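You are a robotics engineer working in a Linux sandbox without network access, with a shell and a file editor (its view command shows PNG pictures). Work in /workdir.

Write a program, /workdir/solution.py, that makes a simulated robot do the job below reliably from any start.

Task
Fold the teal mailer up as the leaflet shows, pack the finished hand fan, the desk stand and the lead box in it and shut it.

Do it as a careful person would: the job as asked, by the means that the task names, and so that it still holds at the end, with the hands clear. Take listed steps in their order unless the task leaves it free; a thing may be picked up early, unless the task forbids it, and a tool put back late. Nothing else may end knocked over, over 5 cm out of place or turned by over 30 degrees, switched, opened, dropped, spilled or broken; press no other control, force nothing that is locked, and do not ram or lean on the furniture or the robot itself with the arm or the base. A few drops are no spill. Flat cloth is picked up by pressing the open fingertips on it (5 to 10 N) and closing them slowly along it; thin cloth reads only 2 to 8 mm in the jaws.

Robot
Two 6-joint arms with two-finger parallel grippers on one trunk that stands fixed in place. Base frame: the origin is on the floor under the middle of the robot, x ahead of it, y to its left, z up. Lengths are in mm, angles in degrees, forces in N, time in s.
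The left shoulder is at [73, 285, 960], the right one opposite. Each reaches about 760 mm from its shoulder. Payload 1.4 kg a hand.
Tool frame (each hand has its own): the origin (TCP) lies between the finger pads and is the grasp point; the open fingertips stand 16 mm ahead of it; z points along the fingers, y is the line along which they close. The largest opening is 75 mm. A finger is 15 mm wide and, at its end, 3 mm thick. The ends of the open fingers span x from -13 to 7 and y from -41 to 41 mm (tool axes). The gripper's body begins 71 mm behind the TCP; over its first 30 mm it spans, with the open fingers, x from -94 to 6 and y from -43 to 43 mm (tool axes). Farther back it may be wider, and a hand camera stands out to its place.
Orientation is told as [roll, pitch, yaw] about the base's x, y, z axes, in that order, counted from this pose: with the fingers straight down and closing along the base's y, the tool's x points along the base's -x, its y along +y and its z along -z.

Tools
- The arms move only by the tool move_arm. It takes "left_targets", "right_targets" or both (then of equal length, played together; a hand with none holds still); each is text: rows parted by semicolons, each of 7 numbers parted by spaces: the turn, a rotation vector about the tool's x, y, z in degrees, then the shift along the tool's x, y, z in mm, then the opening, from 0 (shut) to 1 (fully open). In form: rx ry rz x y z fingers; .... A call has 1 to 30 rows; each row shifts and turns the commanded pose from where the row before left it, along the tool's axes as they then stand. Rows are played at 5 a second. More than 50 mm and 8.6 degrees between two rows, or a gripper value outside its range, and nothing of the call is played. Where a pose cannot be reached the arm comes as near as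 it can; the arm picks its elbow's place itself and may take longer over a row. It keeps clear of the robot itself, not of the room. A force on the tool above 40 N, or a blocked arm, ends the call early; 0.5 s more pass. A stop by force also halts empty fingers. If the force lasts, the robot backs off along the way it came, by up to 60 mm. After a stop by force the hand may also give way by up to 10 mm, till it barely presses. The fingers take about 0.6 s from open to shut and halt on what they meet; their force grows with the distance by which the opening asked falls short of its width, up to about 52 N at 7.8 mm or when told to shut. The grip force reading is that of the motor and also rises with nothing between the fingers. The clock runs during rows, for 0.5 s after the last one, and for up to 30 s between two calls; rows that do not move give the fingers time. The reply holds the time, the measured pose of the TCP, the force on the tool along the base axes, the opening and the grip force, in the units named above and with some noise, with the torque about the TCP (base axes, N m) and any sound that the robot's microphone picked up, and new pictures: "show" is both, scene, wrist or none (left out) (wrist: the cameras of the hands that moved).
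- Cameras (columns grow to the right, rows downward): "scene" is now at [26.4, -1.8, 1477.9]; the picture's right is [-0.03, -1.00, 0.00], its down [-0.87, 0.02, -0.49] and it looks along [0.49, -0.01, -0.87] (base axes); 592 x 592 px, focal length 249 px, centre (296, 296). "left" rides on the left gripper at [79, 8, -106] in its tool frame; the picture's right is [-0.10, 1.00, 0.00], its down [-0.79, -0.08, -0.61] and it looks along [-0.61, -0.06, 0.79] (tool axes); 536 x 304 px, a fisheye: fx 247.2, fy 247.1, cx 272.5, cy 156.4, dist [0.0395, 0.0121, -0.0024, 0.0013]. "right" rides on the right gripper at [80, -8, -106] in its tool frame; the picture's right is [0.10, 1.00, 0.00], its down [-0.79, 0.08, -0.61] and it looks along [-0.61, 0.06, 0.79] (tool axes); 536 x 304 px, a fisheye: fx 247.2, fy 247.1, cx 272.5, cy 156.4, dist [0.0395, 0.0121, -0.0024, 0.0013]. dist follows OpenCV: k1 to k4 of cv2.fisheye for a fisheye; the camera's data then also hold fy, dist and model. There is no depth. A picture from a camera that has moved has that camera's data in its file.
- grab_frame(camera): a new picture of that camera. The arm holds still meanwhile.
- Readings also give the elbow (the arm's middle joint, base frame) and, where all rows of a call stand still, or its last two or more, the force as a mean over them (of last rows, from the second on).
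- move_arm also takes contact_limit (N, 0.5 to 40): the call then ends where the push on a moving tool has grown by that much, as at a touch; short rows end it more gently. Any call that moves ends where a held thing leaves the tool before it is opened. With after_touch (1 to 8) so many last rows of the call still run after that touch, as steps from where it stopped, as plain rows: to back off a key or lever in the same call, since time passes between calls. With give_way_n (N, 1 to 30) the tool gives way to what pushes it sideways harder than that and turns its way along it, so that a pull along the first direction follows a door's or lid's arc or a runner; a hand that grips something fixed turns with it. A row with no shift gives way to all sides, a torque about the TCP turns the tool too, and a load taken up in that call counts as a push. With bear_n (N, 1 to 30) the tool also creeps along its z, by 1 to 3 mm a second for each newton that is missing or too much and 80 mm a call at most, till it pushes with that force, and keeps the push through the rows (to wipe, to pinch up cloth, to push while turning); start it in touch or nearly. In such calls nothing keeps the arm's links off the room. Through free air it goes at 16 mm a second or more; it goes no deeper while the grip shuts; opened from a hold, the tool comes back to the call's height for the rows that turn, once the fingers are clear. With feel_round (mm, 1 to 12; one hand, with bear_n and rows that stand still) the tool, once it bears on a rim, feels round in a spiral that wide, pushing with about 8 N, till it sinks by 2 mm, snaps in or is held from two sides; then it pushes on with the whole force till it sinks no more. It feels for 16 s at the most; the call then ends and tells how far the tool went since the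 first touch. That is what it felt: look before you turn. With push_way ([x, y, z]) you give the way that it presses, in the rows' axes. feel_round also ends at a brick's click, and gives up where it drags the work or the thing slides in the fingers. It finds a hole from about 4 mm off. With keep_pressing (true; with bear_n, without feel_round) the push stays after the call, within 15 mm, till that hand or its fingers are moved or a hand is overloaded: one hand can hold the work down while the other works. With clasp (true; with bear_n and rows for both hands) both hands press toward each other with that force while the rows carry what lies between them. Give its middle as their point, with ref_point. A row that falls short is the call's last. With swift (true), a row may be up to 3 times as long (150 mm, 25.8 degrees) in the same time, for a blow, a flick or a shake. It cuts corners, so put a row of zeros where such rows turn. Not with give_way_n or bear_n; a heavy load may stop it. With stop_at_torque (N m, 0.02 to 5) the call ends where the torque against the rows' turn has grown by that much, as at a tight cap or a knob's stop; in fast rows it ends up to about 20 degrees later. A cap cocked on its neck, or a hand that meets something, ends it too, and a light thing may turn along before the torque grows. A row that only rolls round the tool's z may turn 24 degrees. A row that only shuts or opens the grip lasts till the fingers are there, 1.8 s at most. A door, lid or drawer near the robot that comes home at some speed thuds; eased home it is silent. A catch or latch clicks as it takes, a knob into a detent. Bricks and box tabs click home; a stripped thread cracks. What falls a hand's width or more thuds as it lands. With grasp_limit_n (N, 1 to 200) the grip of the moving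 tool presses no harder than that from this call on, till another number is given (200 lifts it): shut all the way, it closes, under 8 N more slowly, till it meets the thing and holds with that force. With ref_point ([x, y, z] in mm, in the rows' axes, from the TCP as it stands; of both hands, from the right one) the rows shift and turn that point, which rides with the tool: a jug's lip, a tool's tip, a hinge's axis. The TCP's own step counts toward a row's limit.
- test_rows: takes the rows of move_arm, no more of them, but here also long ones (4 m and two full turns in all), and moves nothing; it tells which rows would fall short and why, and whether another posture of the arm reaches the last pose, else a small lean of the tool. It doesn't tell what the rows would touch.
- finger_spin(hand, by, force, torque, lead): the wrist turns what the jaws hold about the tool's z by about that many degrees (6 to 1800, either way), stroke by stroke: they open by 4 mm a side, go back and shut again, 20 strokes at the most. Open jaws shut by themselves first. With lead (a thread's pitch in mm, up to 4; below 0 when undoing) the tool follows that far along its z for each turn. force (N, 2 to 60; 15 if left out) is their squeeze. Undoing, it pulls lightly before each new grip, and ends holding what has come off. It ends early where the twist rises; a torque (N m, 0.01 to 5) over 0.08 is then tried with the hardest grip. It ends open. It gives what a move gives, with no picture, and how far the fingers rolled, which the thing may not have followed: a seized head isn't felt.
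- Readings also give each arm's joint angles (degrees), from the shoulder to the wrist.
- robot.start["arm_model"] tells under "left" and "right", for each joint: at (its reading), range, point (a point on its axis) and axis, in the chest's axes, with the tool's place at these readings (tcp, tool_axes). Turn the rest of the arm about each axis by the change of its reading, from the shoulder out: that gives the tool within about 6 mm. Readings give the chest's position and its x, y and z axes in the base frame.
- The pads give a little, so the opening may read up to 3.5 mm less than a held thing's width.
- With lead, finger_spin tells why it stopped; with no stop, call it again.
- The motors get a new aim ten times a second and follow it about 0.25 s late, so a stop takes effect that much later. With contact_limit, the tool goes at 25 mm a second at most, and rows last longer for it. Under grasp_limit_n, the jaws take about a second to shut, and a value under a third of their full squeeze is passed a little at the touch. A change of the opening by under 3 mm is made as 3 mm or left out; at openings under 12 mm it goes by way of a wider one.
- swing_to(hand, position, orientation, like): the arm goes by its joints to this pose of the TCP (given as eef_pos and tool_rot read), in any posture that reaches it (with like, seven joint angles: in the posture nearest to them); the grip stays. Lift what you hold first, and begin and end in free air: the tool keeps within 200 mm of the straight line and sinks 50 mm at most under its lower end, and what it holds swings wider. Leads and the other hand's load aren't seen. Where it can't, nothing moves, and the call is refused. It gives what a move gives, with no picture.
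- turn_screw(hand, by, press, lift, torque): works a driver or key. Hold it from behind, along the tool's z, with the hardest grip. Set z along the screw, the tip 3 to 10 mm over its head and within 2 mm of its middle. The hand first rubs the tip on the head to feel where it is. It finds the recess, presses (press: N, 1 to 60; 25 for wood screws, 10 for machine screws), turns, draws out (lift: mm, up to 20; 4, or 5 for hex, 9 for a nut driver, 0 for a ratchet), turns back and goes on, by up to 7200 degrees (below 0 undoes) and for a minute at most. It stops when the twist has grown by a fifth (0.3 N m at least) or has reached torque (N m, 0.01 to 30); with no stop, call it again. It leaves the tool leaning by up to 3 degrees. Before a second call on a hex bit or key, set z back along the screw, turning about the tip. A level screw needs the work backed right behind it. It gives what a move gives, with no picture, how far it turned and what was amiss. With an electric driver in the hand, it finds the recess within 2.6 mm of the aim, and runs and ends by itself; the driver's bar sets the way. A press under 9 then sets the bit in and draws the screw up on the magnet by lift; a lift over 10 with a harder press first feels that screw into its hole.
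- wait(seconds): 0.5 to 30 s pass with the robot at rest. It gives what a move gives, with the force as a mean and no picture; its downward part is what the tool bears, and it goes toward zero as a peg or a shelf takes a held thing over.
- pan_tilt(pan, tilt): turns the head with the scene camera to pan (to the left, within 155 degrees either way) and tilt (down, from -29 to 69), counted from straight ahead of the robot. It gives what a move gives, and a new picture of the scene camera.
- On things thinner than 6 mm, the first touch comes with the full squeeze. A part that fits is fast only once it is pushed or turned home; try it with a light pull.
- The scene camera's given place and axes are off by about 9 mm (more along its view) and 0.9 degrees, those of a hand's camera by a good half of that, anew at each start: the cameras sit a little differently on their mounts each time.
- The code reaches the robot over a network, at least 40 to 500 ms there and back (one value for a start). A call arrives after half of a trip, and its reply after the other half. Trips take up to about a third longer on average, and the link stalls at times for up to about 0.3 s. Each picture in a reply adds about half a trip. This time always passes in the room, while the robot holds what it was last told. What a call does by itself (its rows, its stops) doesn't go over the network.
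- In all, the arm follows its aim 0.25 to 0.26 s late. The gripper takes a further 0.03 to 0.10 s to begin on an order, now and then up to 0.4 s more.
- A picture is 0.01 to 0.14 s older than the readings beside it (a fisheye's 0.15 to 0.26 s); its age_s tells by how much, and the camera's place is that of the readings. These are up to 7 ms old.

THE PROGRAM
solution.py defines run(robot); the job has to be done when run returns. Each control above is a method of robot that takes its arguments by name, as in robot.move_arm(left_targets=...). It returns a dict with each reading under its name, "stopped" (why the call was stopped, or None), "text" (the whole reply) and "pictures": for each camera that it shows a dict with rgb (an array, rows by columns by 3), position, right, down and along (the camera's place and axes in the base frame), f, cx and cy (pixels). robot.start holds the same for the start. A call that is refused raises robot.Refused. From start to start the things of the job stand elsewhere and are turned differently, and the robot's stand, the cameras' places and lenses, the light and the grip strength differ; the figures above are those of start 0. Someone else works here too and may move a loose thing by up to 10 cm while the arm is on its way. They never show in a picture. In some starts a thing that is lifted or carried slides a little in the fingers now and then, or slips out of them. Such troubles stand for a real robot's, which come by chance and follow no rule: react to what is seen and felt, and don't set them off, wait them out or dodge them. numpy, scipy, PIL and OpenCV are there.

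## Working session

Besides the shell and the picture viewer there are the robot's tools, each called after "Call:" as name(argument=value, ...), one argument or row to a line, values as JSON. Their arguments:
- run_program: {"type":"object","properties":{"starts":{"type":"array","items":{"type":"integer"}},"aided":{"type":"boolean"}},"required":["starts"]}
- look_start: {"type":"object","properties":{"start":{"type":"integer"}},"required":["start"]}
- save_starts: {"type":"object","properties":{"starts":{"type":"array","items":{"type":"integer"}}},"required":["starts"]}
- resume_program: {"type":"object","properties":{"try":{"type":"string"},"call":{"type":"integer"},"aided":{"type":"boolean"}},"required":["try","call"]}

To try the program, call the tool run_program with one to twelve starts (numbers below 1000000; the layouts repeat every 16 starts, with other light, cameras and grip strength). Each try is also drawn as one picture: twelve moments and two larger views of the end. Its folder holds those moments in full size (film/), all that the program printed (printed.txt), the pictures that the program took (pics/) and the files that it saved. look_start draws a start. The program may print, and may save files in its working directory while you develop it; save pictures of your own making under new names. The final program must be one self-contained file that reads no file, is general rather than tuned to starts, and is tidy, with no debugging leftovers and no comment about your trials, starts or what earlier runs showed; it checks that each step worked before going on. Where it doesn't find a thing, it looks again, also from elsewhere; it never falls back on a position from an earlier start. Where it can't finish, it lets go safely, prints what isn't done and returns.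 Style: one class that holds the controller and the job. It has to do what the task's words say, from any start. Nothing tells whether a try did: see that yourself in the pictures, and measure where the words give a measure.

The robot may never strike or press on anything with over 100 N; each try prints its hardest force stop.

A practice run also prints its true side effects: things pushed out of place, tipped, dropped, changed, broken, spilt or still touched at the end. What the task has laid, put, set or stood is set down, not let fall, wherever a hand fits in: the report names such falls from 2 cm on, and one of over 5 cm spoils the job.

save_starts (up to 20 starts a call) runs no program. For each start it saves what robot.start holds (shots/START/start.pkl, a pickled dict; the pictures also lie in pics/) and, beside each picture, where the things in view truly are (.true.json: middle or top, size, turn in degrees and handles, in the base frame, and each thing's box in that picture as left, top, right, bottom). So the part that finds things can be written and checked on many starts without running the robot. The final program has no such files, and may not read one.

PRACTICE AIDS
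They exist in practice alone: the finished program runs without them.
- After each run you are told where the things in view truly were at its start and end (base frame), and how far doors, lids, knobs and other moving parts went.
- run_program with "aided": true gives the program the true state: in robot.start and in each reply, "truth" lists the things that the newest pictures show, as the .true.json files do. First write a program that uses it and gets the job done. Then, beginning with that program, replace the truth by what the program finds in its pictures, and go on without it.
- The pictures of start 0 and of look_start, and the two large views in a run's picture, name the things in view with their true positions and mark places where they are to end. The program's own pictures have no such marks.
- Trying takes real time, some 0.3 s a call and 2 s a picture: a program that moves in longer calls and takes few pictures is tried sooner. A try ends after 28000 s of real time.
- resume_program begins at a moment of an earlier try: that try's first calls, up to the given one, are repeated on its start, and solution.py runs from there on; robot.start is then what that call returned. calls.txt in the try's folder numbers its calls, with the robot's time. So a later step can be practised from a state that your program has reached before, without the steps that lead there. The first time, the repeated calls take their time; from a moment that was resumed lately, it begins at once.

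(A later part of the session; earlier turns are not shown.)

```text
truly, at the end (base frame, mm): finished hand fan middle [394.0, -16.0, 765.0], turned -84.0 degrees; folded orange t-shirt middle [410.0, -524.0, 769.0], turned -89.0 degrees; folded orange t-shirt middle [416.0, -532.0, 749.0], turned -91.0 degrees; black charging lead middle [329.0, 613.0, 742.0]; narrow black plug middle [451.0, 588.0, 745.0], turned -90.0 degrees; wide black plug middle [452.0, 636.0, 745.0], turned -90.0 degrees; teal mailer right wall top middle [418.0, -127.0, 807.0], turned to 87.0 degrees (shut 90.0, open 0.0); teal mailer right outer wall middle [418.0, -130.0, 774.0], turned to 89.6 degrees (shut 90.0, open 0.0); teal mailer right inner wall middle [417.0, -123.0, 775.0], turned to 92.3 degrees (shut 90.0, open 0.0); teal mailer left wall top middle [404.0, 93.0, 807.0], turned to 80.6 degrees (shut 90.0, open 0.0); teal mailer left outer wall middle [404.0, 97.0, 774.0], turned to 89.6 degrees (shut 90.0, open 0.0); teal mailer left inner wall middle [405.0, 90.0, 776.0], turned to 98.7 degrees (shut 90.0, open 0.0); teal mailer left lid wing middle [405.0, 86.0, 780.0], turned to 89.1 degrees (shut 90.0, open 0.0); narrow yellow plug middle [451.0, 723.0, 745.0], turned -90.0 degrees; pink and blue fan jig middle [599.0, 593.0, 770.0], turned -90.0 degrees
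truly, parts that move: teal mailer left outer wall turns from 90 (shut) to 0 (open) degrees: 0 at the start, -0.1 to 90.5 on the way, 89.6 at the end; teal mailer right front ear turns from 90 (shut) to 0 (open) degrees: -0 at the start, -0 to 172 on the way, 89.6 at the end; teal mailer left wall top turns from 90 (shut) to 0 (open) degrees: 0 at the start, 0 to 89 on the way, 80.6 at the end; teal mailer right outer wall turns from 90 (shut) to 0 (open) degrees: 0 at the start, -0.1 to 90.6 on the way, 89.6 at the end; teal mailer left inner wall turns from 90 (shut) to 0 (open) degrees: 0 at the start, 0 to 113.2 on the way, 98.7 at the end; teal mailer right wall top turns from 90 (shut) to 0 (open) degrees: 0 at the start, 0 to 90.2 on the way, 87 at the end; teal mailer left back ear turns from 90 (shut) to 0 (open) degrees: 0 at the start, -37.2 to 166.5 on the way, 89.6 at the end; teal mailer right inner wall turns from 90 (shut) to 0 (open) degrees: 0 at the start, 0 to 113 on the way, 92.3 at the end
The mailer is folded, packed and shut.

start 349: the program ran to its end; ended at 747 s after 418 calls; force stops 0; side effects: none; picture: runs/108_start349/film.png
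truly, at the start (base frame, mm): teal mailer middle [353.0, 143.0, 741.0], turned -79.0 degrees; finished hand fan middle [528.0, 488.0, 762.0], turned 8.0 degrees; teal mailer inside top [357.0, 144.0, 743.0], turned -79.0 degrees; desk stand middle [396.0, -185.0, 753.0], turned -11.0 degrees; lead box middle [501.0, -160.0, 751.0], turned 47.0 degrees; teal mailer right inner wall middle [394.0, -70.0, 741.0], turned to 0.0 degrees (shut 90.0, open 0.0); teal mailer right front ear middle [285.0, -11.0, 741.0], turned to -0.0 degrees (shut 90.0, open 0.0); teal mailer right wall top middle [387.0, -35.0, 741.0], turned to 0.0 degrees (shut 90.0, open 0.0); teal mailer right outer wall middle [380.0, 0.0, 741.0], turned to 0.0 degrees (shut 90.0, open 0.0); teal mailer right back ear middle [472.0, 25.0, 741.0], turned to 0.0 degrees (shut 90.0, open 0.0); teal mailer left outer wall middle [325.0, 287.0, 741.0], turned to 0.0 degrees (shut 90.0, open 0.0); teal mailer left wall top middle [318.0, 322.0, 741.0], turned to 0.0 degrees (shut 90.0, open 0.0); teal mailer left front ear middle [233.0, 262.0, 741.0], turned to -0.0 degrees (shut 90.0, open 0.0); teal mailer front wall middle [258.0, 125.0, 741.0], turned to 0.0 degrees (shut 90.0, open 0.0); teal mailer left inner wall middle [312.0, 357.0, 741.0], turned to 0.0 degrees (shut 90.0, open 0.0); teal mailer left back ear middle [420.0, 298.0, 741.0], turned to 0.0 degrees (shut 90.0, open 0.0)
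truly, at the end (base frame, mm): finished hand fan middle [388.0, -17.0, 765.0], turned -88.0 degrees; folded orange t-shirt middle [407.0, -429.0, 769.0], turned -90.0 degrees; folded orange t-shirt middle [415.0, -433.0, 749.0], turned -92.0 degrees; black charging lead middle [329.0, 713.0, 742.0]; teal mailer right wall top middle [418.0, -126.0, 807.0], turned to 79.8 degrees (shut 90.0, open 0.0); teal mailer right outer wall middle [418.0, -129.0, 774.0], turned to 89.7 degrees (shut 90.0, open 0.0); teal mailer right inner wall middle [417.0, -122.0, 776.0], turned to 99.4 degrees (shut 90.0, open 0.0); narrow black plug middle [451.0, 689.0, 745.0], turned -90.0 degrees; teal mailer left wall top middle [404.0, 94.0, 807.0], turned to 79.4 degrees (shut 90.0, open 0.0); teal mailer left outer wall middle [404.0, 97.0, 774.0], turned to 89.7 degrees (shut 90.0, open 0.0); teal mailer left inner wall middle [404.0, 90.0, 776.0], turned to 99.9 degrees (shut 90.0, open 0.0); teal mailer left lid wing middle [405.0, 86.0, 780.0], turned to 89.1 degrees (shut 90.0, open 0.0); wide black plug middle [452.0, 736.0, 745.0], turned -90.0 degrees
truly, parts that move: teal mailer right inner wall turns from 90 (shut) to 0 (open) degrees: 0 at the start, 0 to 113.9 on the way, 99.4 at the end; teal mailer right front ear turns from 90 (shut) to 0 (open) degrees: -0 at the start, -0 to 172 on the way, 89.6 at the end; teal mailer right wall top turns from 90 (shut) to 0 (open) degrees: 0 at the start, 0 to 93.5 on the way, 79.8 at the end; teal mailer right outer wall turns from 90 (shut) to 0 (open) degrees: 0 at the start, 0 to 90.6 on the way, 89.7 at the end; teal mailer right back ear turns from 90 (shut) to 0 (open) degrees: 0 at the start, -27.8 to 146.8 on the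 way, 89.6 at the end; teal mailer left outer wall turns from 90 (shut) to 0 (open) degrees: 0 at the start, -0.4 to 90.4 on the way, 89.7 at the end; teal mailer left wall top turns from 90 (shut) to 0 (open) degrees: 0 at the start, 0 to 89.2 on the way, 79.4 at the end; teal mailer left front ear turns from 90 (shut) to 0 (open) degrees: -0 at the start, -0 to 89.6 on the way, 89.6 at the end
The mailer is folded, packed and shut.

start 351: the program ran to its end; ended at 865 s after 415 calls; force stops 0; side effects: none; picture: runs/108_start351/film.png
truly, at the start (base frame, mm): teal mailer middle [362.0, -72.0, 741.0], turned -90.0 degrees; finished hand fan middle [521.0, 265.0, 762.0], turned -39.0 degrees; teal mailer inside top [366.0, -72.0, 743.0], turned -90.0 degrees; desk stand middle [258.0, -361.0, 753.0], turned -4.0 degrees; lead box middle [552.0, -306.0, 751.0], turned 95.0 degrees; teal mailer left front ear middle [267.0, 67.0, 741.0], turned to -0.0 degrees (shut 90.0, open 0.0); teal mailer left outer wall middle [362.0, 74.0, 741.0], turned to 0.0 degrees (shut 90.0, open 0.0); teal mailer front wall middle [266.0, -72.0, 741.0], turned to 0.0 degrees (shut 90.0, open 0.0); teal mailer left wall top middle [363.0, 110.0, 741.0], turned to 0.0 degrees (shut 90.0, open 0.0); teal mailer right wall top middle [361.0, -254.0, 741.0], turned to 0.0 degrees (shut 90.0, open 0.0); teal mailer right outer wall middle [361.0, -218.0, 741.0], turned to 0.0 degrees (shut 90.0, open 0.0); teal mailer right front ear middle [266.0, -211.0, 741.0], turned to -0.0 degrees (shut 90.0, open 0.0); teal mailer right inner wall middle [361.0, -289.0, 741.0], turned to 0.0 degrees (shut 90.0, open 0.0); teal mailer left inner wall middle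 [363.0, 145.0, 741.0], turned to 0.0 degrees (shut 90.0, open 0.0); teal mailer right back ear middle [457.0, -211.0, 741.0], turned to 0.0 degrees (shut 90.0, open 0.0); teal mailer left back ear middle [458.0, 66.0, 741.0], turned to 0.0 degrees (shut 90.0, open 0.0)
truly, at the end (base frame, mm): finished hand fan middle [387.0, -28.0, 765.0], turned -85.0 degrees; black charging lead middle [329.0, 563.0, 742.0]; folded orange t-shirt middle [410.0, -574.0, 769.0], turned -89.0 degrees; folded orange t-shirt middle [416.0, -582.0, 749.0], turned -91.0 degrees; narrow black plug middle [451.0, 538.0, 745.0], turned -90.0 degrees; wide black plug middle [452.0, 586.0, 745.0], turned -90.0 degrees; teal mailer right wall top middle [404.0, -139.0, 807.0], turned to 81.2 degrees (shut 90.0, open 0.0); teal mailer right outer wall middle [404.0, -142.0, 774.0], turned to 89.6 degrees (shut 90.0, open 0.0); teal mailer right inner wall middle [404.0, -135.0, 776.0], turned to 98.1 degrees (shut 90.0, open 0.0); teal mailer left wall top middle [402.0, 81.0, 807.0], turned to 82.0 degrees (shut 90.0, open 0.0); teal mailer left outer wall middle [402.0, 85.0, 774.0], turned to 89.6 degrees (shut 90.0, open 0.0); teal mailer left inner wall middle [402.0, 78.0, 775.0], turned to 97.3 degrees (shut 90.0, open 0.0); teal mailer left lid wing middle [402.0, 74.0, 780.0], turned to 89.1 degrees (shut 90.0, open 0.0); pink and blue fan jig middle [599.0, 543.0, 770.0], turned -90.0 degrees
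truly, parts that move: teal mailer left front ear turns from 90 (shut) to 0 (open) degrees: -0 at the start, -0 to 172 on the way, 89.6 at the end; teal mailer left outer wall turns from 90 (shut) to 0 (open) degrees: 0 at the start, 0 to 90.6 on the way, 89.6 at the end; teal mailer front wall turns from 90 (shut) to 0 (open) degrees: 0 at the start, 0 to 107.8 on the way, 89.3 at the end; teal mailer left wall top turns from 90 (shut) to 0 (open) degrees: 0 at the start, 0 to 87.4 on the way, 82 at the end; teal mailer right wall top turns from 90 (shut) to 0 (open) degrees: 0 at the start, 0 to 81.7 on the way, 81.2 at the end; teal mailer right outer wall turns from 90 (shut) to 0 (open) degrees: 0 at the start, -0.1 to 90.4 on the way, 89.6 at the end; teal mailer right front ear turns from 90 (shut) to 0 (open) degrees: -0 at the start, -0 to 3.3 on the way, 1.2 at the end; teal mailer right inner wall turns from 90 (shut) to 0 (open) degrees: 0 at the start, 0 to 110.6 on the way, 98.1 at the end
The mailer is folded, packed and shut.

start 352: the program ran to its end; ended at 597 s after 308 calls; force stops 1, the hardest at 40 N; side effects: none; picture: runs/108_start352/film.png
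truly, at the start (base frame, mm): teal mailer middle [402.0, -107.0, 741.0], turned -88.0 degrees; finished hand fan middle [641.0, 224.0, 762.0], turned 95.0 degrees; teal mailer inside top [406.0, -107.0, 743.0], turned -88.0 degrees; desk stand middle [478.0, -407.0, 753.0], turned -51.0 degrees; lead box middle [575.0, -397.0, 751.0], turned 175.0 degrees; teal mailer left front ear middle [303.0, 29.0, 741.0], turned to -0.0 degrees (shut 90.0, open 0.0); teal mailer front wall middle [306.0, -109.0, 741.0], turned to 0.0 degrees (shut 90.0, open 0.0); teal mailer left outer wall middle [398.0, 39.0, 741.0], turned to 0.0 degrees (shut 90.0, open 0.0); teal mailer left wall top middle [397.0, 75.0, 741.0], turned to 0.0 degrees (shut 90.0, open 0.0); teal mailer left inner wall middle [396.0, 110.0, 741.0], turned to 0.0 degrees (shut 90.0, open 0.0); teal mailer left back ear middle [493.0, 35.0, 741.0], turned to 0.0 degrees (shut 90.0, open 0.0); teal mailer right front ear middle [311.0, -248.0, 741.0], turned to -0.0 degrees (shut 90.0, open 0.0); teal mailer back wall middle [499.0, -104.0, 741.0], turned to -0.0 degrees (shut 90.0, open 0.0); teal mailer right outer wall middle [406.0, -253.0, 741.0], turned to 0.0 degrees (shut 90.0, open 0.0); teal mailer right inner wall middle [408.0, -324.0, 741.0], turned to 0.0 degrees (shut 90.0, open 0.0); teal mailer right wall top middle [407.0, -288.0, 741.0], turned to 0.0 degrees (shut 90.0, open 0.0)
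truly, at the end (base frame, mm): teal mailer middle [351.0, 38.0, 741.0], turned -90.0 degrees; finished hand fan middle [518.0, 322.0, 762.0], turned 91.0 degrees; teal mailer inside top [355.0, 38.0, 743.0], turned -90.0 degrees; desk stand middle [607.0, -326.0, 753.0], turned 0.0 degrees; lead box middle [575.0, -397.0, 751.0], turned 175.0 degrees; black charging lead middle [429.0, 513.0, 742.0]; teal mailer left wall top middle [351.0, 198.0, 791.0], turned to 36.1 degrees (shut 90.0, open 0.0); teal mailer left inner wall middle [351.0, 170.0, 809.0], turned to 71.8 degrees (shut 90.0, open 0.0); teal mailer left lid wing middle [417.0, 164.0, 870.0], turned to 3.0 degrees (shut 90.0, open 0.0); teal mailer left outer wall middle [351.0, 174.0, 765.0], turned to 44.9 degrees (shut 90.0, open 0.0); teal mailer left front ear middle [314.0, 146.0, 774.0], turned to 94.1 degrees (shut 90.0, open 0.0); teal mailer left back ear middle [387.0, 150.0, 774.0], turned to 86.1 degrees (shut 90.0, open 0.0); folded orange t-shirt middle [510.0, -624.0, 769.0], turned -89.0 degrees; narrow black plug middle [551.0, 489.0, 745.0], turned -90.0 degrees; teal mailer right lid wing middle [418.0, -89.0, 870.0], turned to 0.2 degrees (shut 90.0, open 0.0); folded orange t-shirt middle [516.0, -632.0, 749.0], turned -91.0 degrees
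truly, parts that move: teal mailer left front ear turns from 90 (shut) to 0 (open) degrees: -0 at the start, -0 to 172 on the way, 94.1 at the end; teal mailer front wall turns from 90 (shut) to 0 (open) degrees: 0 at the start, 0 to 107.6 on the way, 87 at the end; teal mailer left outer wall turns from 90 (shut) to 0 (open) degrees: 0 at the start, 0 to 90.6 on the way, 44.9 at the end; teal mailer left wall top turns from 90 (shut) to 0 (open) degrees: 0 at the start, 0 to 70.7 on the way, 36.1 at the end; teal mailer left inner wall turns from 90 (shut) to 0 (open) degrees: 0 at the start, -0.1 to 121.3 on the way, 71.8 at the end; teal mailer left back ear turns from 90 (shut) to 0 (open) degrees: 0 at the start, -74.8 to 152.6 on the way, 86.1 at the end; teal mailer right front ear turns from 90 (shut) to 0 (open) degrees: -0 at the start, -0 to 2 on the way, 1.1 at the end; teal mailer back wall turns from 90 (shut) to 0 (open) degrees: -0 at the start, -0 to 92.1 on the way, 88.3 at the end
Stopped: the tabs of the left side wall do not click home. Not done: fold in the ears and the side walls; pack the desk stand, the lead box and the hand fan; tuck in the wings and the flap and shut the lid.

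start 353: the program ran to its end; ended at 792 s after 469 calls; force stops 0; side effects: none; picture: runs/108_start353/film.png
truly, at the start (base frame, mm): teal mailer middle [417.0, -3.0, 741.0], turned -65.0 degrees; finished hand fan middle [507.0, 414.0, 762.0], turned 165.0 degrees; teal mailer inside top [420.0, -1.0, 743.0], turned -65.0 degrees; desk stand middle [375.0, -258.0, 753.0], turned -84.0 degrees; lead box middle [651.0, -118.0, 751.0], turned 3.0 degrees; teal mailer left wall top middle [339.0, 162.0, 741.0], turned to 0.0 degrees (shut 90.0, open 0.0); teal mailer left inner wall middle [324.0, 194.0, 741.0], turned to 0.0 degrees (shut 90.0, open 0.0); teal mailer left outer wall middle [355.0, 129.0, 741.0], turned to 0.0 degrees (shut 90.0, open 0.0); teal mailer left back ear middle [444.0, 163.0, 741.0], turned to 0.0 degrees (shut 90.0, open 0.0); teal mailer front wall middle [330.0, -44.0, 741.0], turned to 0.0 degrees (shut 90.0, open 0.0); teal mailer right front ear middle [390.0, -169.0, 741.0], turned to -0.0 degrees (shut 90.0, open 0.0); teal mailer left front ear middle [272.0, 82.0, 741.0], turned to -0.0 degrees (shut 90.0, open 0.0); teal mailer right outer wall middle [479.0, -135.0, 741.0], turned to 0.0 degrees (shut 90.0, open 0.0); teal mailer left lid wing middle [537.0, 193.0, 741.0], turned to 0.0 degrees (shut 90.0, open 0.0); teal mailer right wall top middle [494.0, -167.0, 741.0], turned to 0.0 degrees (shut 90.0, open 0.0); teal mailer back wall middle [504.0, 38.0, 741.0], turned to -0.0 degrees (shut 90.0, open 0.0)
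truly, at the end (base frame, mm): finished hand fan middle [389.0, -14.0, 765.0], turned -88.0 degrees; folded orange t-shirt middle [456.0, -480.0, 769.0], turned -89.0 degrees; folded orange t-shirt middle [466.0, -483.0, 749.0], turned -91.0 degrees; black charging lead middle [379.0, 663.0, 742.0]; teal mailer right wall top middle [417.0, -126.0, 807.0], turned to 79.2 degrees (shut 90.0, open 0.0); teal mailer right outer wall middle [417.0, -129.0, 774.0], turned to 89.7 degrees (shut 90.0, open 0.0); teal mailer right inner wall middle [417.0, -122.0, 776.0], turned to 100.1 degrees (shut 90.0, open 0.0); teal mailer left wall top middle [407.0, 95.0, 807.0], turned to 79.7 degrees (shut 90.0, open 0.0); narrow black plug middle [501.0, 639.0, 745.0], turned -90.0 degrees; teal mailer left outer wall middle [407.0, 98.0, 774.0], turned to 89.7 degrees (shut 90.0, open 0.0); teal mailer left inner wall middle [407.0, 91.0, 776.0], turned to 99.5 degrees (shut 90.0, open 0.0); teal mailer left lid wing middle [407.0, 87.0, 780.0], turned to 89.1 degrees (shut 90.0, open 0.0); wide black plug middle [502.0, 686.0, 745.0], turned -90.0 degrees
truly, parts that move: teal mailer left wall top turns from 90 (shut) to 0 (open) degrees: 0 at the start, 0 to 80.2 on the way, 79.7 at the end; teal mailer left inner wall turns from 90 (shut) to 0 (open) degrees: 0 at the start, 0 to 110.1 on the way, 99.5 at the end; teal mailer left outer wall turns from 90 (shut) to 0 (open) degrees: 0 at the start, -0.2 to 89.7 on the way, 89.7 at the end; teal mailer left back ear turns from 90 (shut) to 0 (open) degrees: 0 at the start, -35.3 to 172 on the way, 89.6 at the end; teal mailer front wall turns from 90 (shut) to 0 (open) degrees: 0 at the start, 0 to 107.8 on the way, 89.3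 at the end; teal mailer right front ear turns from 90 (shut) to 0 (open) degrees: -0 at the start, -0 to 172 on the way, 89.7 at the end; teal mailer left front ear turns from 90 (shut) to 0 (open) degrees: -0 at the start, -0 to 3.5 on the way, 1.1 at the end; teal mailer right outer wall turns from 90 (shut) to 0 (open) degrees: 0 at the start, -0.1 to 90.6 on the way, 89.7 at the end
The mailer is folded, packed and shut.

start 367: the program ran to its end; ended at 158 s after 117 calls; force stops 0; side effects: pk stand is still touched; picture: runs/108_start367/film.png
truly, at the start (base frame, mm): teal mailer middle [362.0, -72.0, 741.0], turned -90.0 degrees; finished hand fan middle [521.0, 265.0, 762.0], turned -39.0 degrees; teal mailer inside top [366.0, -72.0, 743.0], turned -90.0 degrees; desk stand middle [258.0, -361.0, 753.0], turned -4.0 degrees; lead box middle [552.0, -306.0, 751.0], turned 95.0 degrees; teal mailer right front ear middle [266.0, -211.0, 741.0], turned to -0.0 degrees (shut 90.0, open 0.0); teal mailer right wall top middle [361.0, -254.0, 741.0], turned to 0.0 degrees (shut 90.0, open 0.0); teal mailer right inner wall middle [361.0, -289.0, 741.0], turned to 0.0 degrees (shut 90.0, open 0.0); teal mailer right outer wall middle [361.0, -218.0, 741.0], turned to 0.0 degrees (shut 90.0, open 0.0); teal mailer left front ear middle [267.0, 67.0, 741.0], turned to -0.0 degrees (shut 90.0, open 0.0); teal mailer front wall middle [266.0, -72.0, 741.0], turned to 0.0 degrees (shut 90.0, open 0.0); teal mailer left outer wall middle [362.0, 74.0, 741.0], turned to 0.0 degrees (shut 90.0, open 0.0); teal mailer right back ear middle [457.0, -211.0, 741.0], turned to 0.0 degrees (shut 90.0, open 0.0); teal mailer left wall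 top middle [363.0, 110.0, 741.0], turned to 0.0 degrees (shut 90.0, open 0.0); teal mailer left inner wall middle [363.0, 145.0, 741.0], turned to 0.0 degrees (shut 90.0, open 0.0); teal mailer left back ear middle [458.0, 66.0, 741.0], turned to 0.0 degrees (shut 90.0, open 0.0)
truly, at the end (base frame, mm): teal mailer middle [362.0, -72.0, 741.0], turned -90.0 degrees; finished hand fan middle [522.0, 319.0, 762.0], turned -90.0 degrees; teal mailer inside top [366.0, -72.0, 743.0], turned -90.0 degrees; desk stand middle [242.0, -427.0, 940.0], turned -2.0 degrees; lead box middle [552.0, -306.0, 751.0], turned 95.0 degrees; black charging lead middle [329.0, 563.0, 742.0]; teal mailer right inner wall middle [361.0, -289.0, 741.0], turned to 0.0 degrees (shut 90.0, open 0.0); folded orange t-shirt middle [410.0, -574.0, 769.0], turned -89.0 degrees; teal mailer right wall top middle [361.0, -254.0, 741.0], turned to 0.0 degrees (shut 90.0, open 0.0); folded orange t-shirt middle [416.0, -582.0, 749.0], turned -91.0 degrees; teal mailer right front ear middle [266.0, -211.0, 741.0], turned to -0.0 degrees (shut 90.0, open 0.0); narrow black plug middle [451.0, 538.0, 745.0], turned -90.0 degrees; teal mailer right outer wall middle [361.0, -218.0, 741.0], turned to 0.0 degrees (shut 90.0, open 0.0); wide black plug middle [452.0, 586.0, 745.0], turned -90.0 degrees; teal mailer right back ear middle [457.0, -211.0, 741.0], turned to 0.0 degrees (shut 90.0, open 0.0); teal mailer left inner wall middle [363.0, 145.0, 741.0], turned to 0.0 degrees (shut 90.0, open 0.0)
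truly, parts that move: teal mailer right front ear turns from 90 (shut) to 0 (open) degrees: -0 at the start, -0 to -0 on the way, -0 at the end; teal mailer right wall top turns from 90 (shut) to 0 (open) degrees: 0 at the start, 0 to 0 on the way, 0 at the end; teal mailer right inner wall turns from 90 (shut) to 0 (open) degrees: 0 at the start, 0 to 0 on the way, 0 at the end; teal mailer right outer wall turns from 90 (shut) to 0 (open) degrees: 0 at the start, 0 to 0 on the way, 0 at the end; teal mailer left front ear turns from 90 (shut) to 0 (open) degrees: -0 at the start, -0 to -0 on the way, -0 at the end; teal mailer front wall turns from 90 (shut) to 0 (open) degrees: 0 at the start, 0 to 0 on the way, 0 at the end; teal mailer left outer wall turns from 90 (shut) to 0 (open) degrees: 0 at the start, 0 to 0 on the way, 0 at the end; teal mailer right back ear turns from 90 (shut) to 0 (open) degrees: 0 at the start, 0 to 0 on the way, 0 at the end
Stopped: the desk stand was not found. Not done: find the mailer and make room for it; fold up the back and front walls; fold in the ears and the side walls; pack the desk stand, the lead box and the hand fan; tuck in the wings and the flap and shut the lid.

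start 368: the program ran to its end; ended at 913 s after 477 calls; force stops 1, the hardest at 40 N; side effects: none; picture: runs/108_start368/film.png
truly, at the start (base frame, mm): teal mailer middle [402.0, -107.0, 741.0], turned -88.0 degrees; finished hand fan middle [641.0, 224.0, 762.0], turned 95.0 degrees; teal mailer inside top [406.0, -107.0, 743.0], turned -88.0 degrees; desk stand middle [478.0, -407.0, 753.0], turned -51.0 degrees; lead box middle [575.0, -397.0, 751.0], turned 175.0 degrees; teal mailer left front ear middle [303.0, 29.0, 741.0], turned to -0.0 degrees (shut 90.0, open 0.0); teal mailer left outer wall middle [398.0, 39.0, 741.0], turned to 0.0 degrees (shut 90.0, open 0.0); teal mailer front wall middle [306.0, -109.0, 741.0], turned to 0.0 degrees (shut 90.0, open 0.0); teal mailer left wall top middle [397.0, 75.0, 741.0], turned to 0.0 degrees (shut 90.0, open 0.0); teal mailer left inner wall middle [396.0, 110.0, 741.0], turned to 0.0 degrees (shut 90.0, open 0.0); folded orange t-shirt middle [510.0, -624.0, 769.0], turned -89.0 degrees; folded orange t-shirt middle [516.0, -632.0, 749.0], turned -91.0 degrees; teal mailer left back ear middle [493.0, 35.0, 741.0], turned to 0.0 degrees (shut 90.0, open 0.0); teal mailer back wall middle [499.0, -104.0, 741.0], turned to -0.0 degrees (shut 90.0, open 0.0); teal mailer right inner wall middle [408.0, -324.0, 741.0], turned to 0.0 degrees (shut 90.0, open 0.0); teal mailer right front ear middle [311.0, -248.0, 741.0], turned to -0.0 degrees (shut 90.0, open 0.0)
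truly, at the end (base frame, mm): finished hand fan middle [381.0, -9.0, 765.0], turned -87.0 degrees; black charging lead middle [429.0, 513.0, 742.0]; teal mailer right wall top middle [404.0, -127.0, 807.0], turned to 80.4 degrees (shut 90.0, open 0.0); folded orange t-shirt middle [510.0, -624.0, 769.0], turned -89.0 degrees; teal mailer right outer wall middle [405.0, -130.0, 774.0], turned to 89.7 degrees (shut 90.0, open 0.0); narrow black plug middle [551.0, 488.0, 745.0], turned -90.0 degrees; teal mailer right inner wall middle [404.0, -123.0, 776.0], turned to 98.8 degrees (shut 90.0, open 0.0); folded orange t-shirt middle [516.0, -632.0, 749.0], turned -91.0 degrees; wide black plug middle [552.0, 536.0, 745.0], turned -90.0 degrees; teal mailer left wall top middle [395.0, 94.0, 807.0], turned to 82.8 degrees (shut 90.0, open 0.0); teal mailer left outer wall middle [394.0, 97.0, 774.0], turned to 89.6 degrees (shut 90.0, open 0.0); teal mailer left inner wall middle [395.0, 90.0, 775.0], turned to 96.5 degrees (shut 90.0, open 0.0); teal mailer left lid wing middle [395.0, 86.0, 780.0], turned to 89.1 degrees (shut 90.0, open 0.0); narrow yellow plug middle [551.0, 623.0, 745.0], turned -90.0 degrees
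truly, parts that move: teal mailer left front ear turns from 90 (shut) to 0 (open) degrees: -0 at the start, -0 to 172 on the way, 89.6 at the end; teal mailer left outer wall turns from 90 (shut) to 0 (open) degrees: 0 at the start, 0 to 90.6 on the way, 89.6 at the end; teal mailer front wall turns from 90 (shut) to 0 (open) degrees: 0 at the start, 0 to 107.8 on the way, 89.3 at the end; teal mailer left wall top turns from 90 (shut) to 0 (open) degrees: 0 at the start, 0 to 84.8 on the way, 82.8 at the end; teal mailer left inner wall turns from 90 (shut) to 0 (open) degrees: 0 at the start, -0.1 to 113.9 on the way, 96.5 at the end; teal mailer left back ear turns from 90 (shut) to 0 (open) degrees: 0 at the start, -30.2 to 141.1 on the way, 89.6 at the end; teal mailer back wall turns from 90 (shut) to 0 (open) degrees: -0 at the start, -0.1 to 92.1 on the way, 90.9 at the end; teal mailer right inner wall turns from 90 (shut) to 0 (open) degrees: 0 at the start, 0 to 110.6 on the way, 98.8 at the end
The mailer is folded, packed and shut.
```

```bash
cd /workdir && sed -n '84,117p' runs/108_start367/calls.txt | tr '\n' ';'; echo; sed -n '236,308p' runs/108_start352/calls.txt | awk '{printf "%s:%s:%s ",$1,$2,substr($4,1,4)}'; echo; ls runs/108_start367/pics/*.png | tail -12 | xargs -n1 basename | tr '\n' ' '; python3 - <<'EOF'
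import glob,cv2,numpy as np
t=[]
for p in sorted(glob.glob('runs/108_start367/pics/*_right.png'))[-6:]:
    im=cv2.imread(p); cv2.putText(im,p[-13:],(5,20),0,0.7,(0,0,255),2); t.append(im)
a=np.vstack([np.hstack(t[:3]),np.hstack(t[3:])])
t=[]
for p in sorted(glob.glob('runs/108_start352/pics/*_scene.png'))[-4:]:
    im=cv2.resize(cv2.imread(p)[170:410,150:390],(402,402),interpolation=cv2.INTER_CUBIC); cv2.putText(im,p[-13:],(5,20),0,0.7,(0,0,255),2); t.append(im)
cv2.imwrite('/tmp/f.png',np.vstack([a,np.hstack(t)]))
EOF
```

```text
84 112.3 s grab_frame;85 116.2 s move_arm;86 117.2 s wait;87 117.3 s grab_frame;88 118.1 s move_arm;89 118.9 s move_arm;90 119.7 s move_arm;91 121.3 s move_arm;92 123.4 s move_arm;93 126.3 s move_arm;94 127.6 s move_arm;95 129.1 s move_arm;96 130.0 s move_arm;97 133.7 s move_arm;98 133.8 s grab_frame;99 135.6 s move_arm;100 136.7 s wait;101 136.9 s grab_frame;102 139.8 s move_arm;103 140.9 s wait;104 140.9 s grab_frame;105 143.9 s move_arm;106 145.3 s move_arm;107 146.4 s wait;108 146.4 s grab_frame;109 148.7 s move_arm;110 149.8 s wait;111 149.9 s grab_frame;112 152.3 s move_arm;113 153.5 s move_arm;114 154.9 s move_arm;115 155.8 s move_arm;116 156.6 s move_arm;117 158.2 s move_arm;
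236:447.3:move 237:449.5:move 238:450.5:move 239:452.7:move 240:457.8:move 241:462.4:move 242:463.9:move 243:467.6:wait 244:470.7:move 245:472.7:move 246:476.7:move 247:477.9:move 248:481.7:wait 249:484.5:move 250:486.4:move 251:487.6:move 252:490.6:move 253:492.0:move 254:495.6:move 255:497.2:move 256:498.2:move 257:499.6:move 258:501.6:move 259:503.2:move 260:506.1:move 261:507.5:move 262:509.1:move 263:511.5:move 264:512.7:move 265:514.9:move 266:516.1:move 267:517.1:move 268:523.2:move 269:523.5:grab 270:524.4:grab 271:527.0:move 272:528.0:move 273:529.0:move 274:530.2:move 275:532.3:move 276:534.5:move 277:538.5:move 278:538.8:grab 279:541.8:move 280:542.8:move 281:543.8:move 282:545.0:move 283:547.0:move 284:549.9:move 285:554.2:move 286:554.5:grab 287:557.6:move 288:558.6:move 289:559.6:move 290:560.8:move 291:562.8:move 292:565.6:move 293:569.9:move 294:570.2:grab 295:573.1:move 296:574.1:move 297:575.1:move 298:576.3:move 299:577.3:move 300:578.5:move 301:580.5:move 302:583.5:move 303:588.0:move 304:589.4:move 305:591.1:move 306:592.1:move 307:593.1:move 308:596.7:move 
073_scene.png 076_left.png 081_left.png 090_left.png 097_left.png 101_right.png 105_right.png 118_scene.png 121_right.png 125_right.png 129_left.png 133_left.png 
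```

View /tmp/f.png

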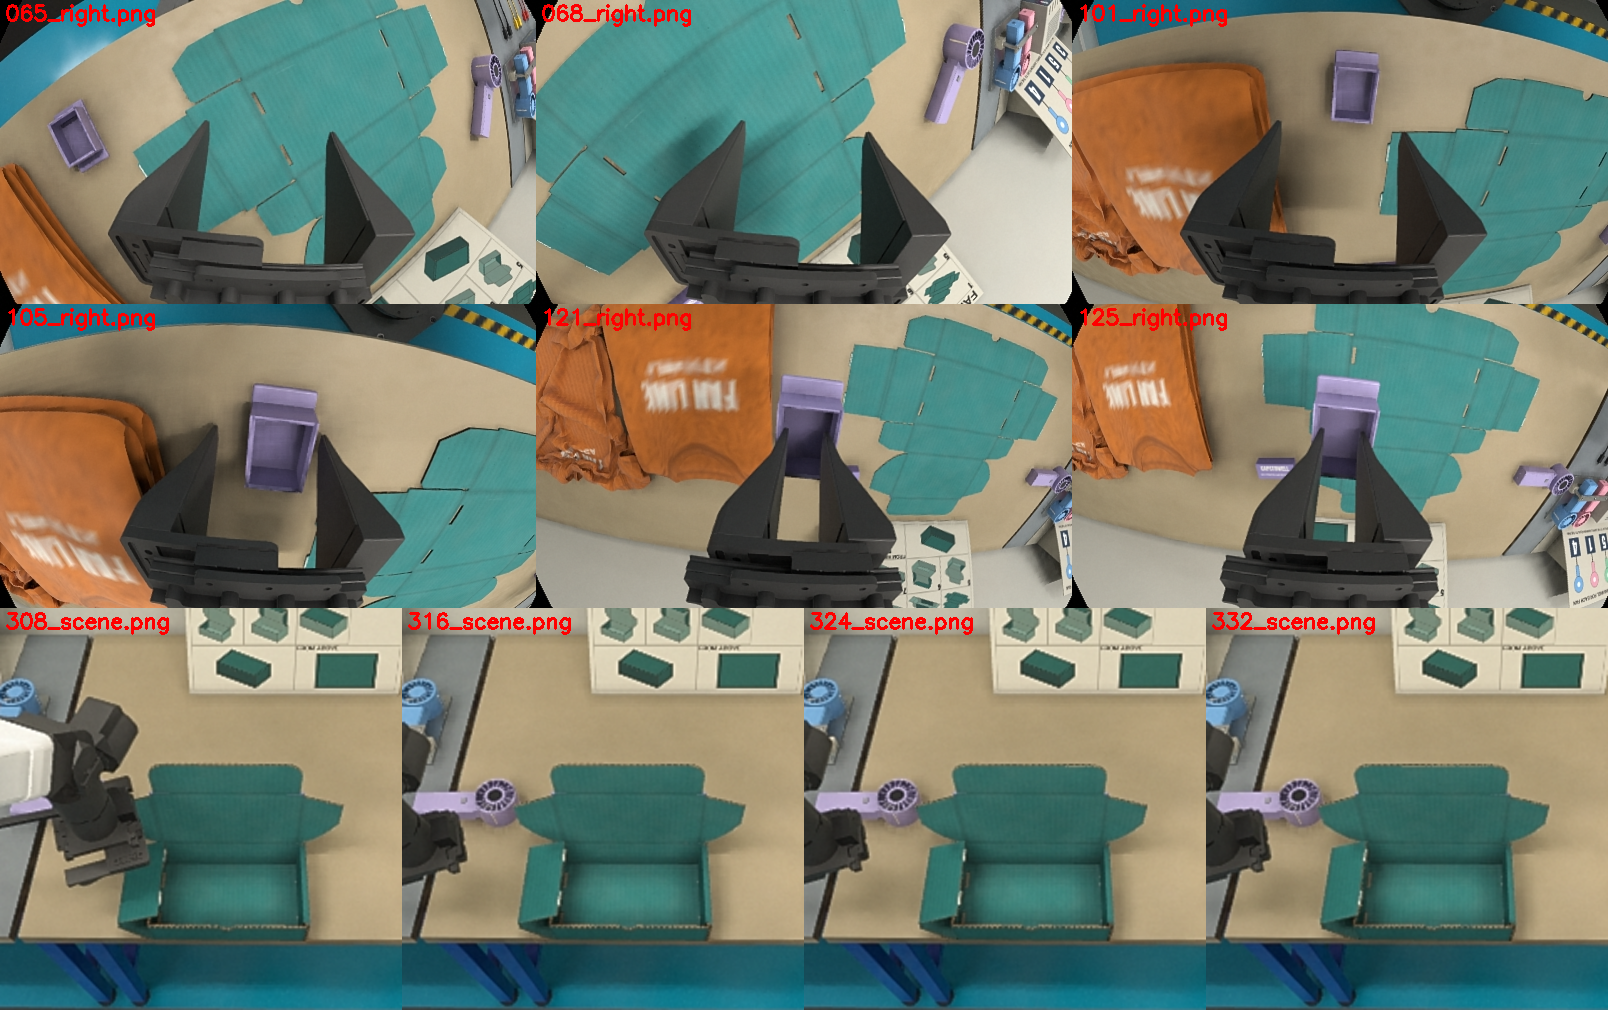

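```bash
cd /workdir; grep -n "def take" -A62 dev/g4.py; grep -n "def click_side_wall" -A60 dev/g3.py
```

```text
35:    def take(self, name, way):
36-        """Pick a thing up; where that fails, its place is known anew."""
37-        def above(back, up=0):
38-            (place, axes), (p, R) = self.places[name], self.grasp(name, *way)
39-            return place + axes @ (p - back * R[:, 2] + up * Z), axes @ R
40-
41-        def stayed(limit):
42-            place, axes = self.places[name]
43-            return (self.refit(name, self.shot(hand)) and np.linalg.norm(self.places[name][0] - place) < limit
44-                    and np.linalg.norm(to_rotvec(self.places[name][1] @ axes.T)) < limit)
45-
46-        hand, opening, hover = TAKER[name], (WIDTH[name] + (13 if name in self.cramped else 28)) / 75, above(60, 20)
47-        reply = self.travel(hand, (*hover, 1.0, np.zeros(3)), hover)
48-        if not reply['stopped'] and stayed(25):
49-            p, R = above(0)
50-            reply = self.move(**{hand: [(*above(45, 5), opening), (p, R)]}, step=10, insist=False, contact_limit=12)
51-            if reply['stopped']:
52-                self.cramped ^= {name}
53-            elif stayed(11):
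54-                self.settle(hand)
55-                self.move(**{hand: [(p, R, 0)] * 5}, grasp_limit_n=SQUEEZE[name])
56-                self.note_step('shut', hand)
57-                self.carried, self.seat = name, self.grasp(name, *way)
58-                if self.holds(name) and self.bear(name, (p + LIFT * Z, R), step=12):
59-                    return True
60-                self.carried = None
61-                if self.reading[hand + '_opening'] > 15:
62-                    self.move(**{hand: [(p, R)]}, step=8, insist=False, contact_limit=6)
63-                self.move(**{hand: [(*self.goal[hand], opening)] * 3})
64-            self.move(**{hand: [hover]}, step=20)
65-        if 'out of reach' in reply['text']:
66-            self.awkward.add((name, way))
67-        self.search(name)
68-        return False
69-
70-    def holds(self, name):
71-        return -6 < self.reading[TAKER[name] + '_opening'] - WIDTH[name] < 8
72-
73-    def bear(self, name, *points, **options):
74-        """Carry a thing through waypoints; tells whether it is still in the hand."""
75-        reply = self.travel(TAKER[name], *points, **options)
76-        return self.holds(name) and 'left the tool' not in (reply['stopped'] or '')
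77-
78-    def in_the_way(self, name):
79-        """The map of where a thing would hinder the mailer or the hands that slide and fold it."""
80-        if 'left_inner' in self.angles:
81-            return grown(footprint(self.mailer()), 16)
82-        swept = placed(folded({}), self.work, np.eye(3))
83-        for t in np.linspace(0, 1, 7):
84-            swept += placed(folded({}), self.origin + t * (self.flat_place() - self.origin),
85-                            turn(Z, self.yaw * (1 - t)))
86-        ahead, wide, narrow = (85, 430, 245) if name == FAN else (80, 372, 200)
87-        hands = [block(-400, ahead, -wide, wide), block(0, 300, -narrow, narrow)]
88-        return footprint(placed(hands, self.work, np.eye(3))) | grown(footprint(swept), 4)
89-
90-    def flat_place(self):
91-        """Where the blank has room, and its wings are well within reach, while its lid still lies on the table."""
92-        return np.minimum(self.work - 17 * X, (self.far - 326, 999, TABLE))
93-
94-    def parking(self, name):
95-        """A way to hold a thing, and a pose out of the way to which that takes it and from which it can be packed."""
96-        taken = grown(self.in_the_way(name), 3) | ~grown(self.free, -4) | grown(footprint(self.others(name)), 6)
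97-        folded_up = 'left_inner' in self.angles
176:    def click_side_wall(self, hand):
177-        """Press the pinched double wall down, with less and less of a squeeze, till its tabs click into the floor."""
178-        lean = (0, 22, 0)
179-        for again in (False, True):
180-            if again:
181-                self.go(hand, *[((-22, 110, z), lean, 0.17) for z in (self.where(hand)[2], 38, 38)], step=8)
182-                self.pinch(((-22, 110, 38), lean, 0), hand)
183-            press = (-22, 110, self.where(hand)[2]), lean, 0, (0, 1.5, -25)
184-            self.go(hand, press, step=8)
185-            for limit in (13, 9.5, 7, 5):
186-                self.go(hand, press, press, grasp_limit_n=limit, insist=False)
187-                self.note_step(f'pressed {limit} {self.clicks}', hand)
188-                if self.clicks > 1 or self.where(hand)[2] < 12:
189-                    break
190-            self.move(**{hand: [(*self.pose(hand), 0, np.zeros(3))]}, grasp_limit_n=200, step=12)
191-            self.note_step('relaxed', hand)
192-            if self.clicks > 1:
193-                break
194-        self.tabs_home[hand] = self.clicks
195-
196-    def press_side_wall(self, hand):
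197-        """Press on top of a side wall with the shut fingertips, till both of its tabs have clicked."""
198-        lean, self.clicks = (-3, 15, 75), self.tabs_home[hand]
199-        for x, force in ((-10, 20), (-20, 26), (5, 26), (-10, 30)):
200-            if self.clicks > 1:
201-                return
202-            self.locate()
203-            self.go(hand, ((x - 20, 200, 125), lean, 0), ((x - 8, 110, 110), lean), step=30)
204-            self.settle(hand)
205-            self.land(hand, (x, 109, 69), lean, 0, TIP)
206-            self.note_step('on top', hand)
207-            self.go(hand, ((x, 109, 68), lean, 0, (0, 0, -force)), step=6)
208-            self.note_step(f'topped {self.clicks}', hand)
209-            self.go(hand, ((x, 109, 69), lean), ((x - 8, 110, 110), lean), ((-30, 280, 130), (0, 10, 70)), step=18)
210-        if not self.clicks:
211-            raise RuntimeError(f'the tabs of the {hand} side wall do not click home')
212-
213-    def hand_over(self, hand):
214-        """Hold the mailer by the finished side wall, and let go of the front wall."""
215-        other = OTHER[hand]
216-        self.follow_grip()
217-        self.note_grip(hand, hinged=False)
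218-        self.steer(self.steady())
219-        self.go(other, *[self.on_front_wall(90, 0.3, back=back) for back in (0, 0, 70)], step=20)
220-        self.note_step('handed over', hand)
221-
222-    def leave_side_wall(self, *hands):
223-        """Let go of finished side walls, and take the hands up and out to the sides."""
224-        for hand in hands:
225-            self.relax(hand)
226-        lean = (0, 28, 0)
227-        away = [((-36, 111, 48), lean), ((-50, 112, 88), lean), ((-50, 200, 105), lean),
228-                ((-30, 280, 130), (0, 10, 70), 1)]
229-        self.move(**{hand: [(*self.goal[hand], 0.35)] * 2 + [self.way(hand, *point) for point in away]
230-                     for hand in hands}, step=18)
```

```bash
cd /workdir; ls -d tries/*108* runs/*108* 2>/dev/null | head -20; cat /tmp/mont.py | head -20; sed -n 95,176p dev/g3.py; sed -n 230,290p dev/g3.py; grep -n "^WIDTH\|^SQUEEZE" dev/g0.py
```

```text
runs/103_start108
runs/108_start323
runs/108_start331
runs/108_start333
runs/108_start335
runs/108_start339
runs/108_start347
runs/108_start349
runs/108_start351
runs/108_start352
runs/108_start353
runs/108_start367
runs/108_start368
import glob,sys,cv2,numpy as np
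run=sys.argv[1]; idx=int(sys.argv[2]); out=sys.argv[3]
tiles=[]
for d in sorted(glob.glob(f'runs/{run}_start*')):
    ps=sorted(glob.glob(d+'/pics/*_scene.png'))
    im=cv2.imread(ps[idx])
    c=im[190:400,190:430]
    c=cv2.resize(c,None,fx=1.9,fy=1.9,interpolation=cv2.INTER_CUBIC)
    cv2.putText(c,d.split('start')[1]+' '+ps[idx].split('/')[-1][:3],(5,20),0,0.7,(0,0,255),2)
    tiles.append(c)
while len(tiles)%4: tiles.append(np.zeros_like(tiles[0]))
cv2.imwrite(out,np.vstack([np.hstack(tiles[i:i+4]) for i in range(0,len(tiles),4)]))
                if not 2 < short() < 60:
                    break
                aim += min(short(), 20)
                self.go(hand, way(aim, force=2.5), step=6)
            self.call('wait', seconds=3)
            missing = short()
            self.note_step(f'ear {end}', hand, cam=1)
            way_out = [way(120), way(90, up=15)] if missing < 90 else behind[::-1]
            self.go(hand, *way_out, ((0, 185, 95), (25, 24, 0)), step=20)
            self.note_step('ear left', hand)
            if missing < 12:
                return
            self.follow_grip()
        raise RuntimeError(f'an ear on the {hand} does not fold in')

    def fold_ears(self, hand):
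        self.fold_ear(hand, 1)
        self.fold_ear(hand, -1)
        self.angles.update({hand + '_back_ear': 90, hand + '_front_ear': 90})

    def dress_back_wall(self, hand):
        """Set the back wall upright again where folding the ears has pushed it back."""
        way = self.on_wing
        self.steer(self.steady(70))
        self.follow_grip()
        self.angles.update({'front': 70, 'back': 72, 'lid': 2, hand + '_wing': 4})
        for far in (100, 108, 116):
            self.look_at_wing(hand)
            self.pinch_wing(hand, 21)
            lid = -np.clip(2 * self.angles['lid'] - 10, 0, 25)
            self.go(hand, *[way(a, -4, 21, push=2 * vec(-sind(a), 0, cosd(a)), lid=lid)
                            for a in np.linspace(80, far, 4)], step=12)
            self.call('wait', seconds=4)
            self.note_step('dress', hand)
            self.go(hand, *[way(a, -4, 21, 0.8) for a in (100, 100, 92, 84)], step=12)
            self.go(hand, way(84, 0, 21, 0.8, back=65), ((50, 230, 160), (55, 15, 10), 0.8),
                    ((0, 280, 120), (52, 10, 0), 0), step=25)
            self.angles.update({'back': 85, 'lid': 2, hand + '_wing': 3})
            self.locate(back=6, lid=3)
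            self.note_step('dressed', hand)
            if self.angles['back'] + 0.6 * min(self.angles['lid'], 5) > 85:
                return
        raise RuntimeError('the back wall does not stay upright')

    def roll_side_wall(self, hand):
        """Raise a side panel, roll its inner wall over the ears and squeeze it home."""
        def way(outer, top, lean, opening=0.0, force=0.0, off=3.0):
            angles = outer + top * vec(0, 0.5, 1)
            along = np.array([vec(0, cosd(a), sind(a)) for a in angles])
            normal = np.cross(X, along[2])
            point = vec(-22, 113.3, 1.5) + vec(65, 6.7, 43) @ along - off * normal
            return point, (lean, 18 + top / 30, 0), opening, force * normal, (0, -37.5 * opening, 16)

        lean, self.clicks = (52, 10, 0), 0
        self.go(hand, ((-35, 280, 110), lean, 0), step=35)
        self.steer(self.steady(70, 1, 8 * SIDE[hand]), step=14)
        self.go(hand, ((-35, 275, 14), lean), ((-35, 228, 12), lean), step=14)
        self.note_step('under', hand, cam=1)
        self.move(**{hand: [self.way(hand, (-35, 222, 22), lean)], self.grip[0]: [self.steady(70, down=7)]}, step=10)
        self.note_step('lowered', hand, cam=1)
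        self.go(hand, way(25, 6, 52, off=10), way(45, 18, 50, off=6), way(65, 28, 42, force=1), step=12)
        self.note_step('65', hand)
        self.go(hand, way(82, 38, 32, force=1), step=12)
        self.steer(self.steady(90, down=9), step=12)
        self.follow_grip()
        self.go(hand, way(90, 55, 18, 0.5, force=1.5), step=12)
        self.note_step('90', hand)
        self.go(hand, way(90, 75, 2, 0.9, force=2), way(90, 95, -12, 1, force=3), step=10)
        self.note_step('over', hand, cam=1)
        self.go(hand, way(90, 110, -12, 1, force=4), way(90, 122, -10, 0.95, force=4), step=8)
        self.note_step('astride', hand, cam=1)
        final = (-22, 110, 24), (0, 22, 0), 0, (0, 0, -3)
        closing = (103, 32, -9, 0.8), (104, 29, -7, 0.62), (106, 26, -4, 0.42), (108, 24, -2, 0.22)
        self.go(hand, *[((-22, y, z), (out, 22, 0), opening, (0, 0, -3)) for y, z, out, opening in closing], step=8)
        self.note_step('closing', hand, cam=1)
        self.go(hand, final, final, final, step=8)
        self.note_step('squeezed', hand)
        if not 6.5 < self.reading[hand + '_opening'] < 11:
            raise RuntimeError(f'the {hand} side wall does not roll over its ears')
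        self.angles.update({f'{hand}_{part}': 90 for part in ('outer', 'top', 'inner')})

    def click_side_wall(self, hand):
                     for hand in hands}, step=18)
48:WIDTH = {FAN: 42, STAND: 36, LEAD_BOX: 36}                   # where they are held
49:SQUEEZE = {FAN: 35, STAND: 18, LEAD_BOX: 18}
```

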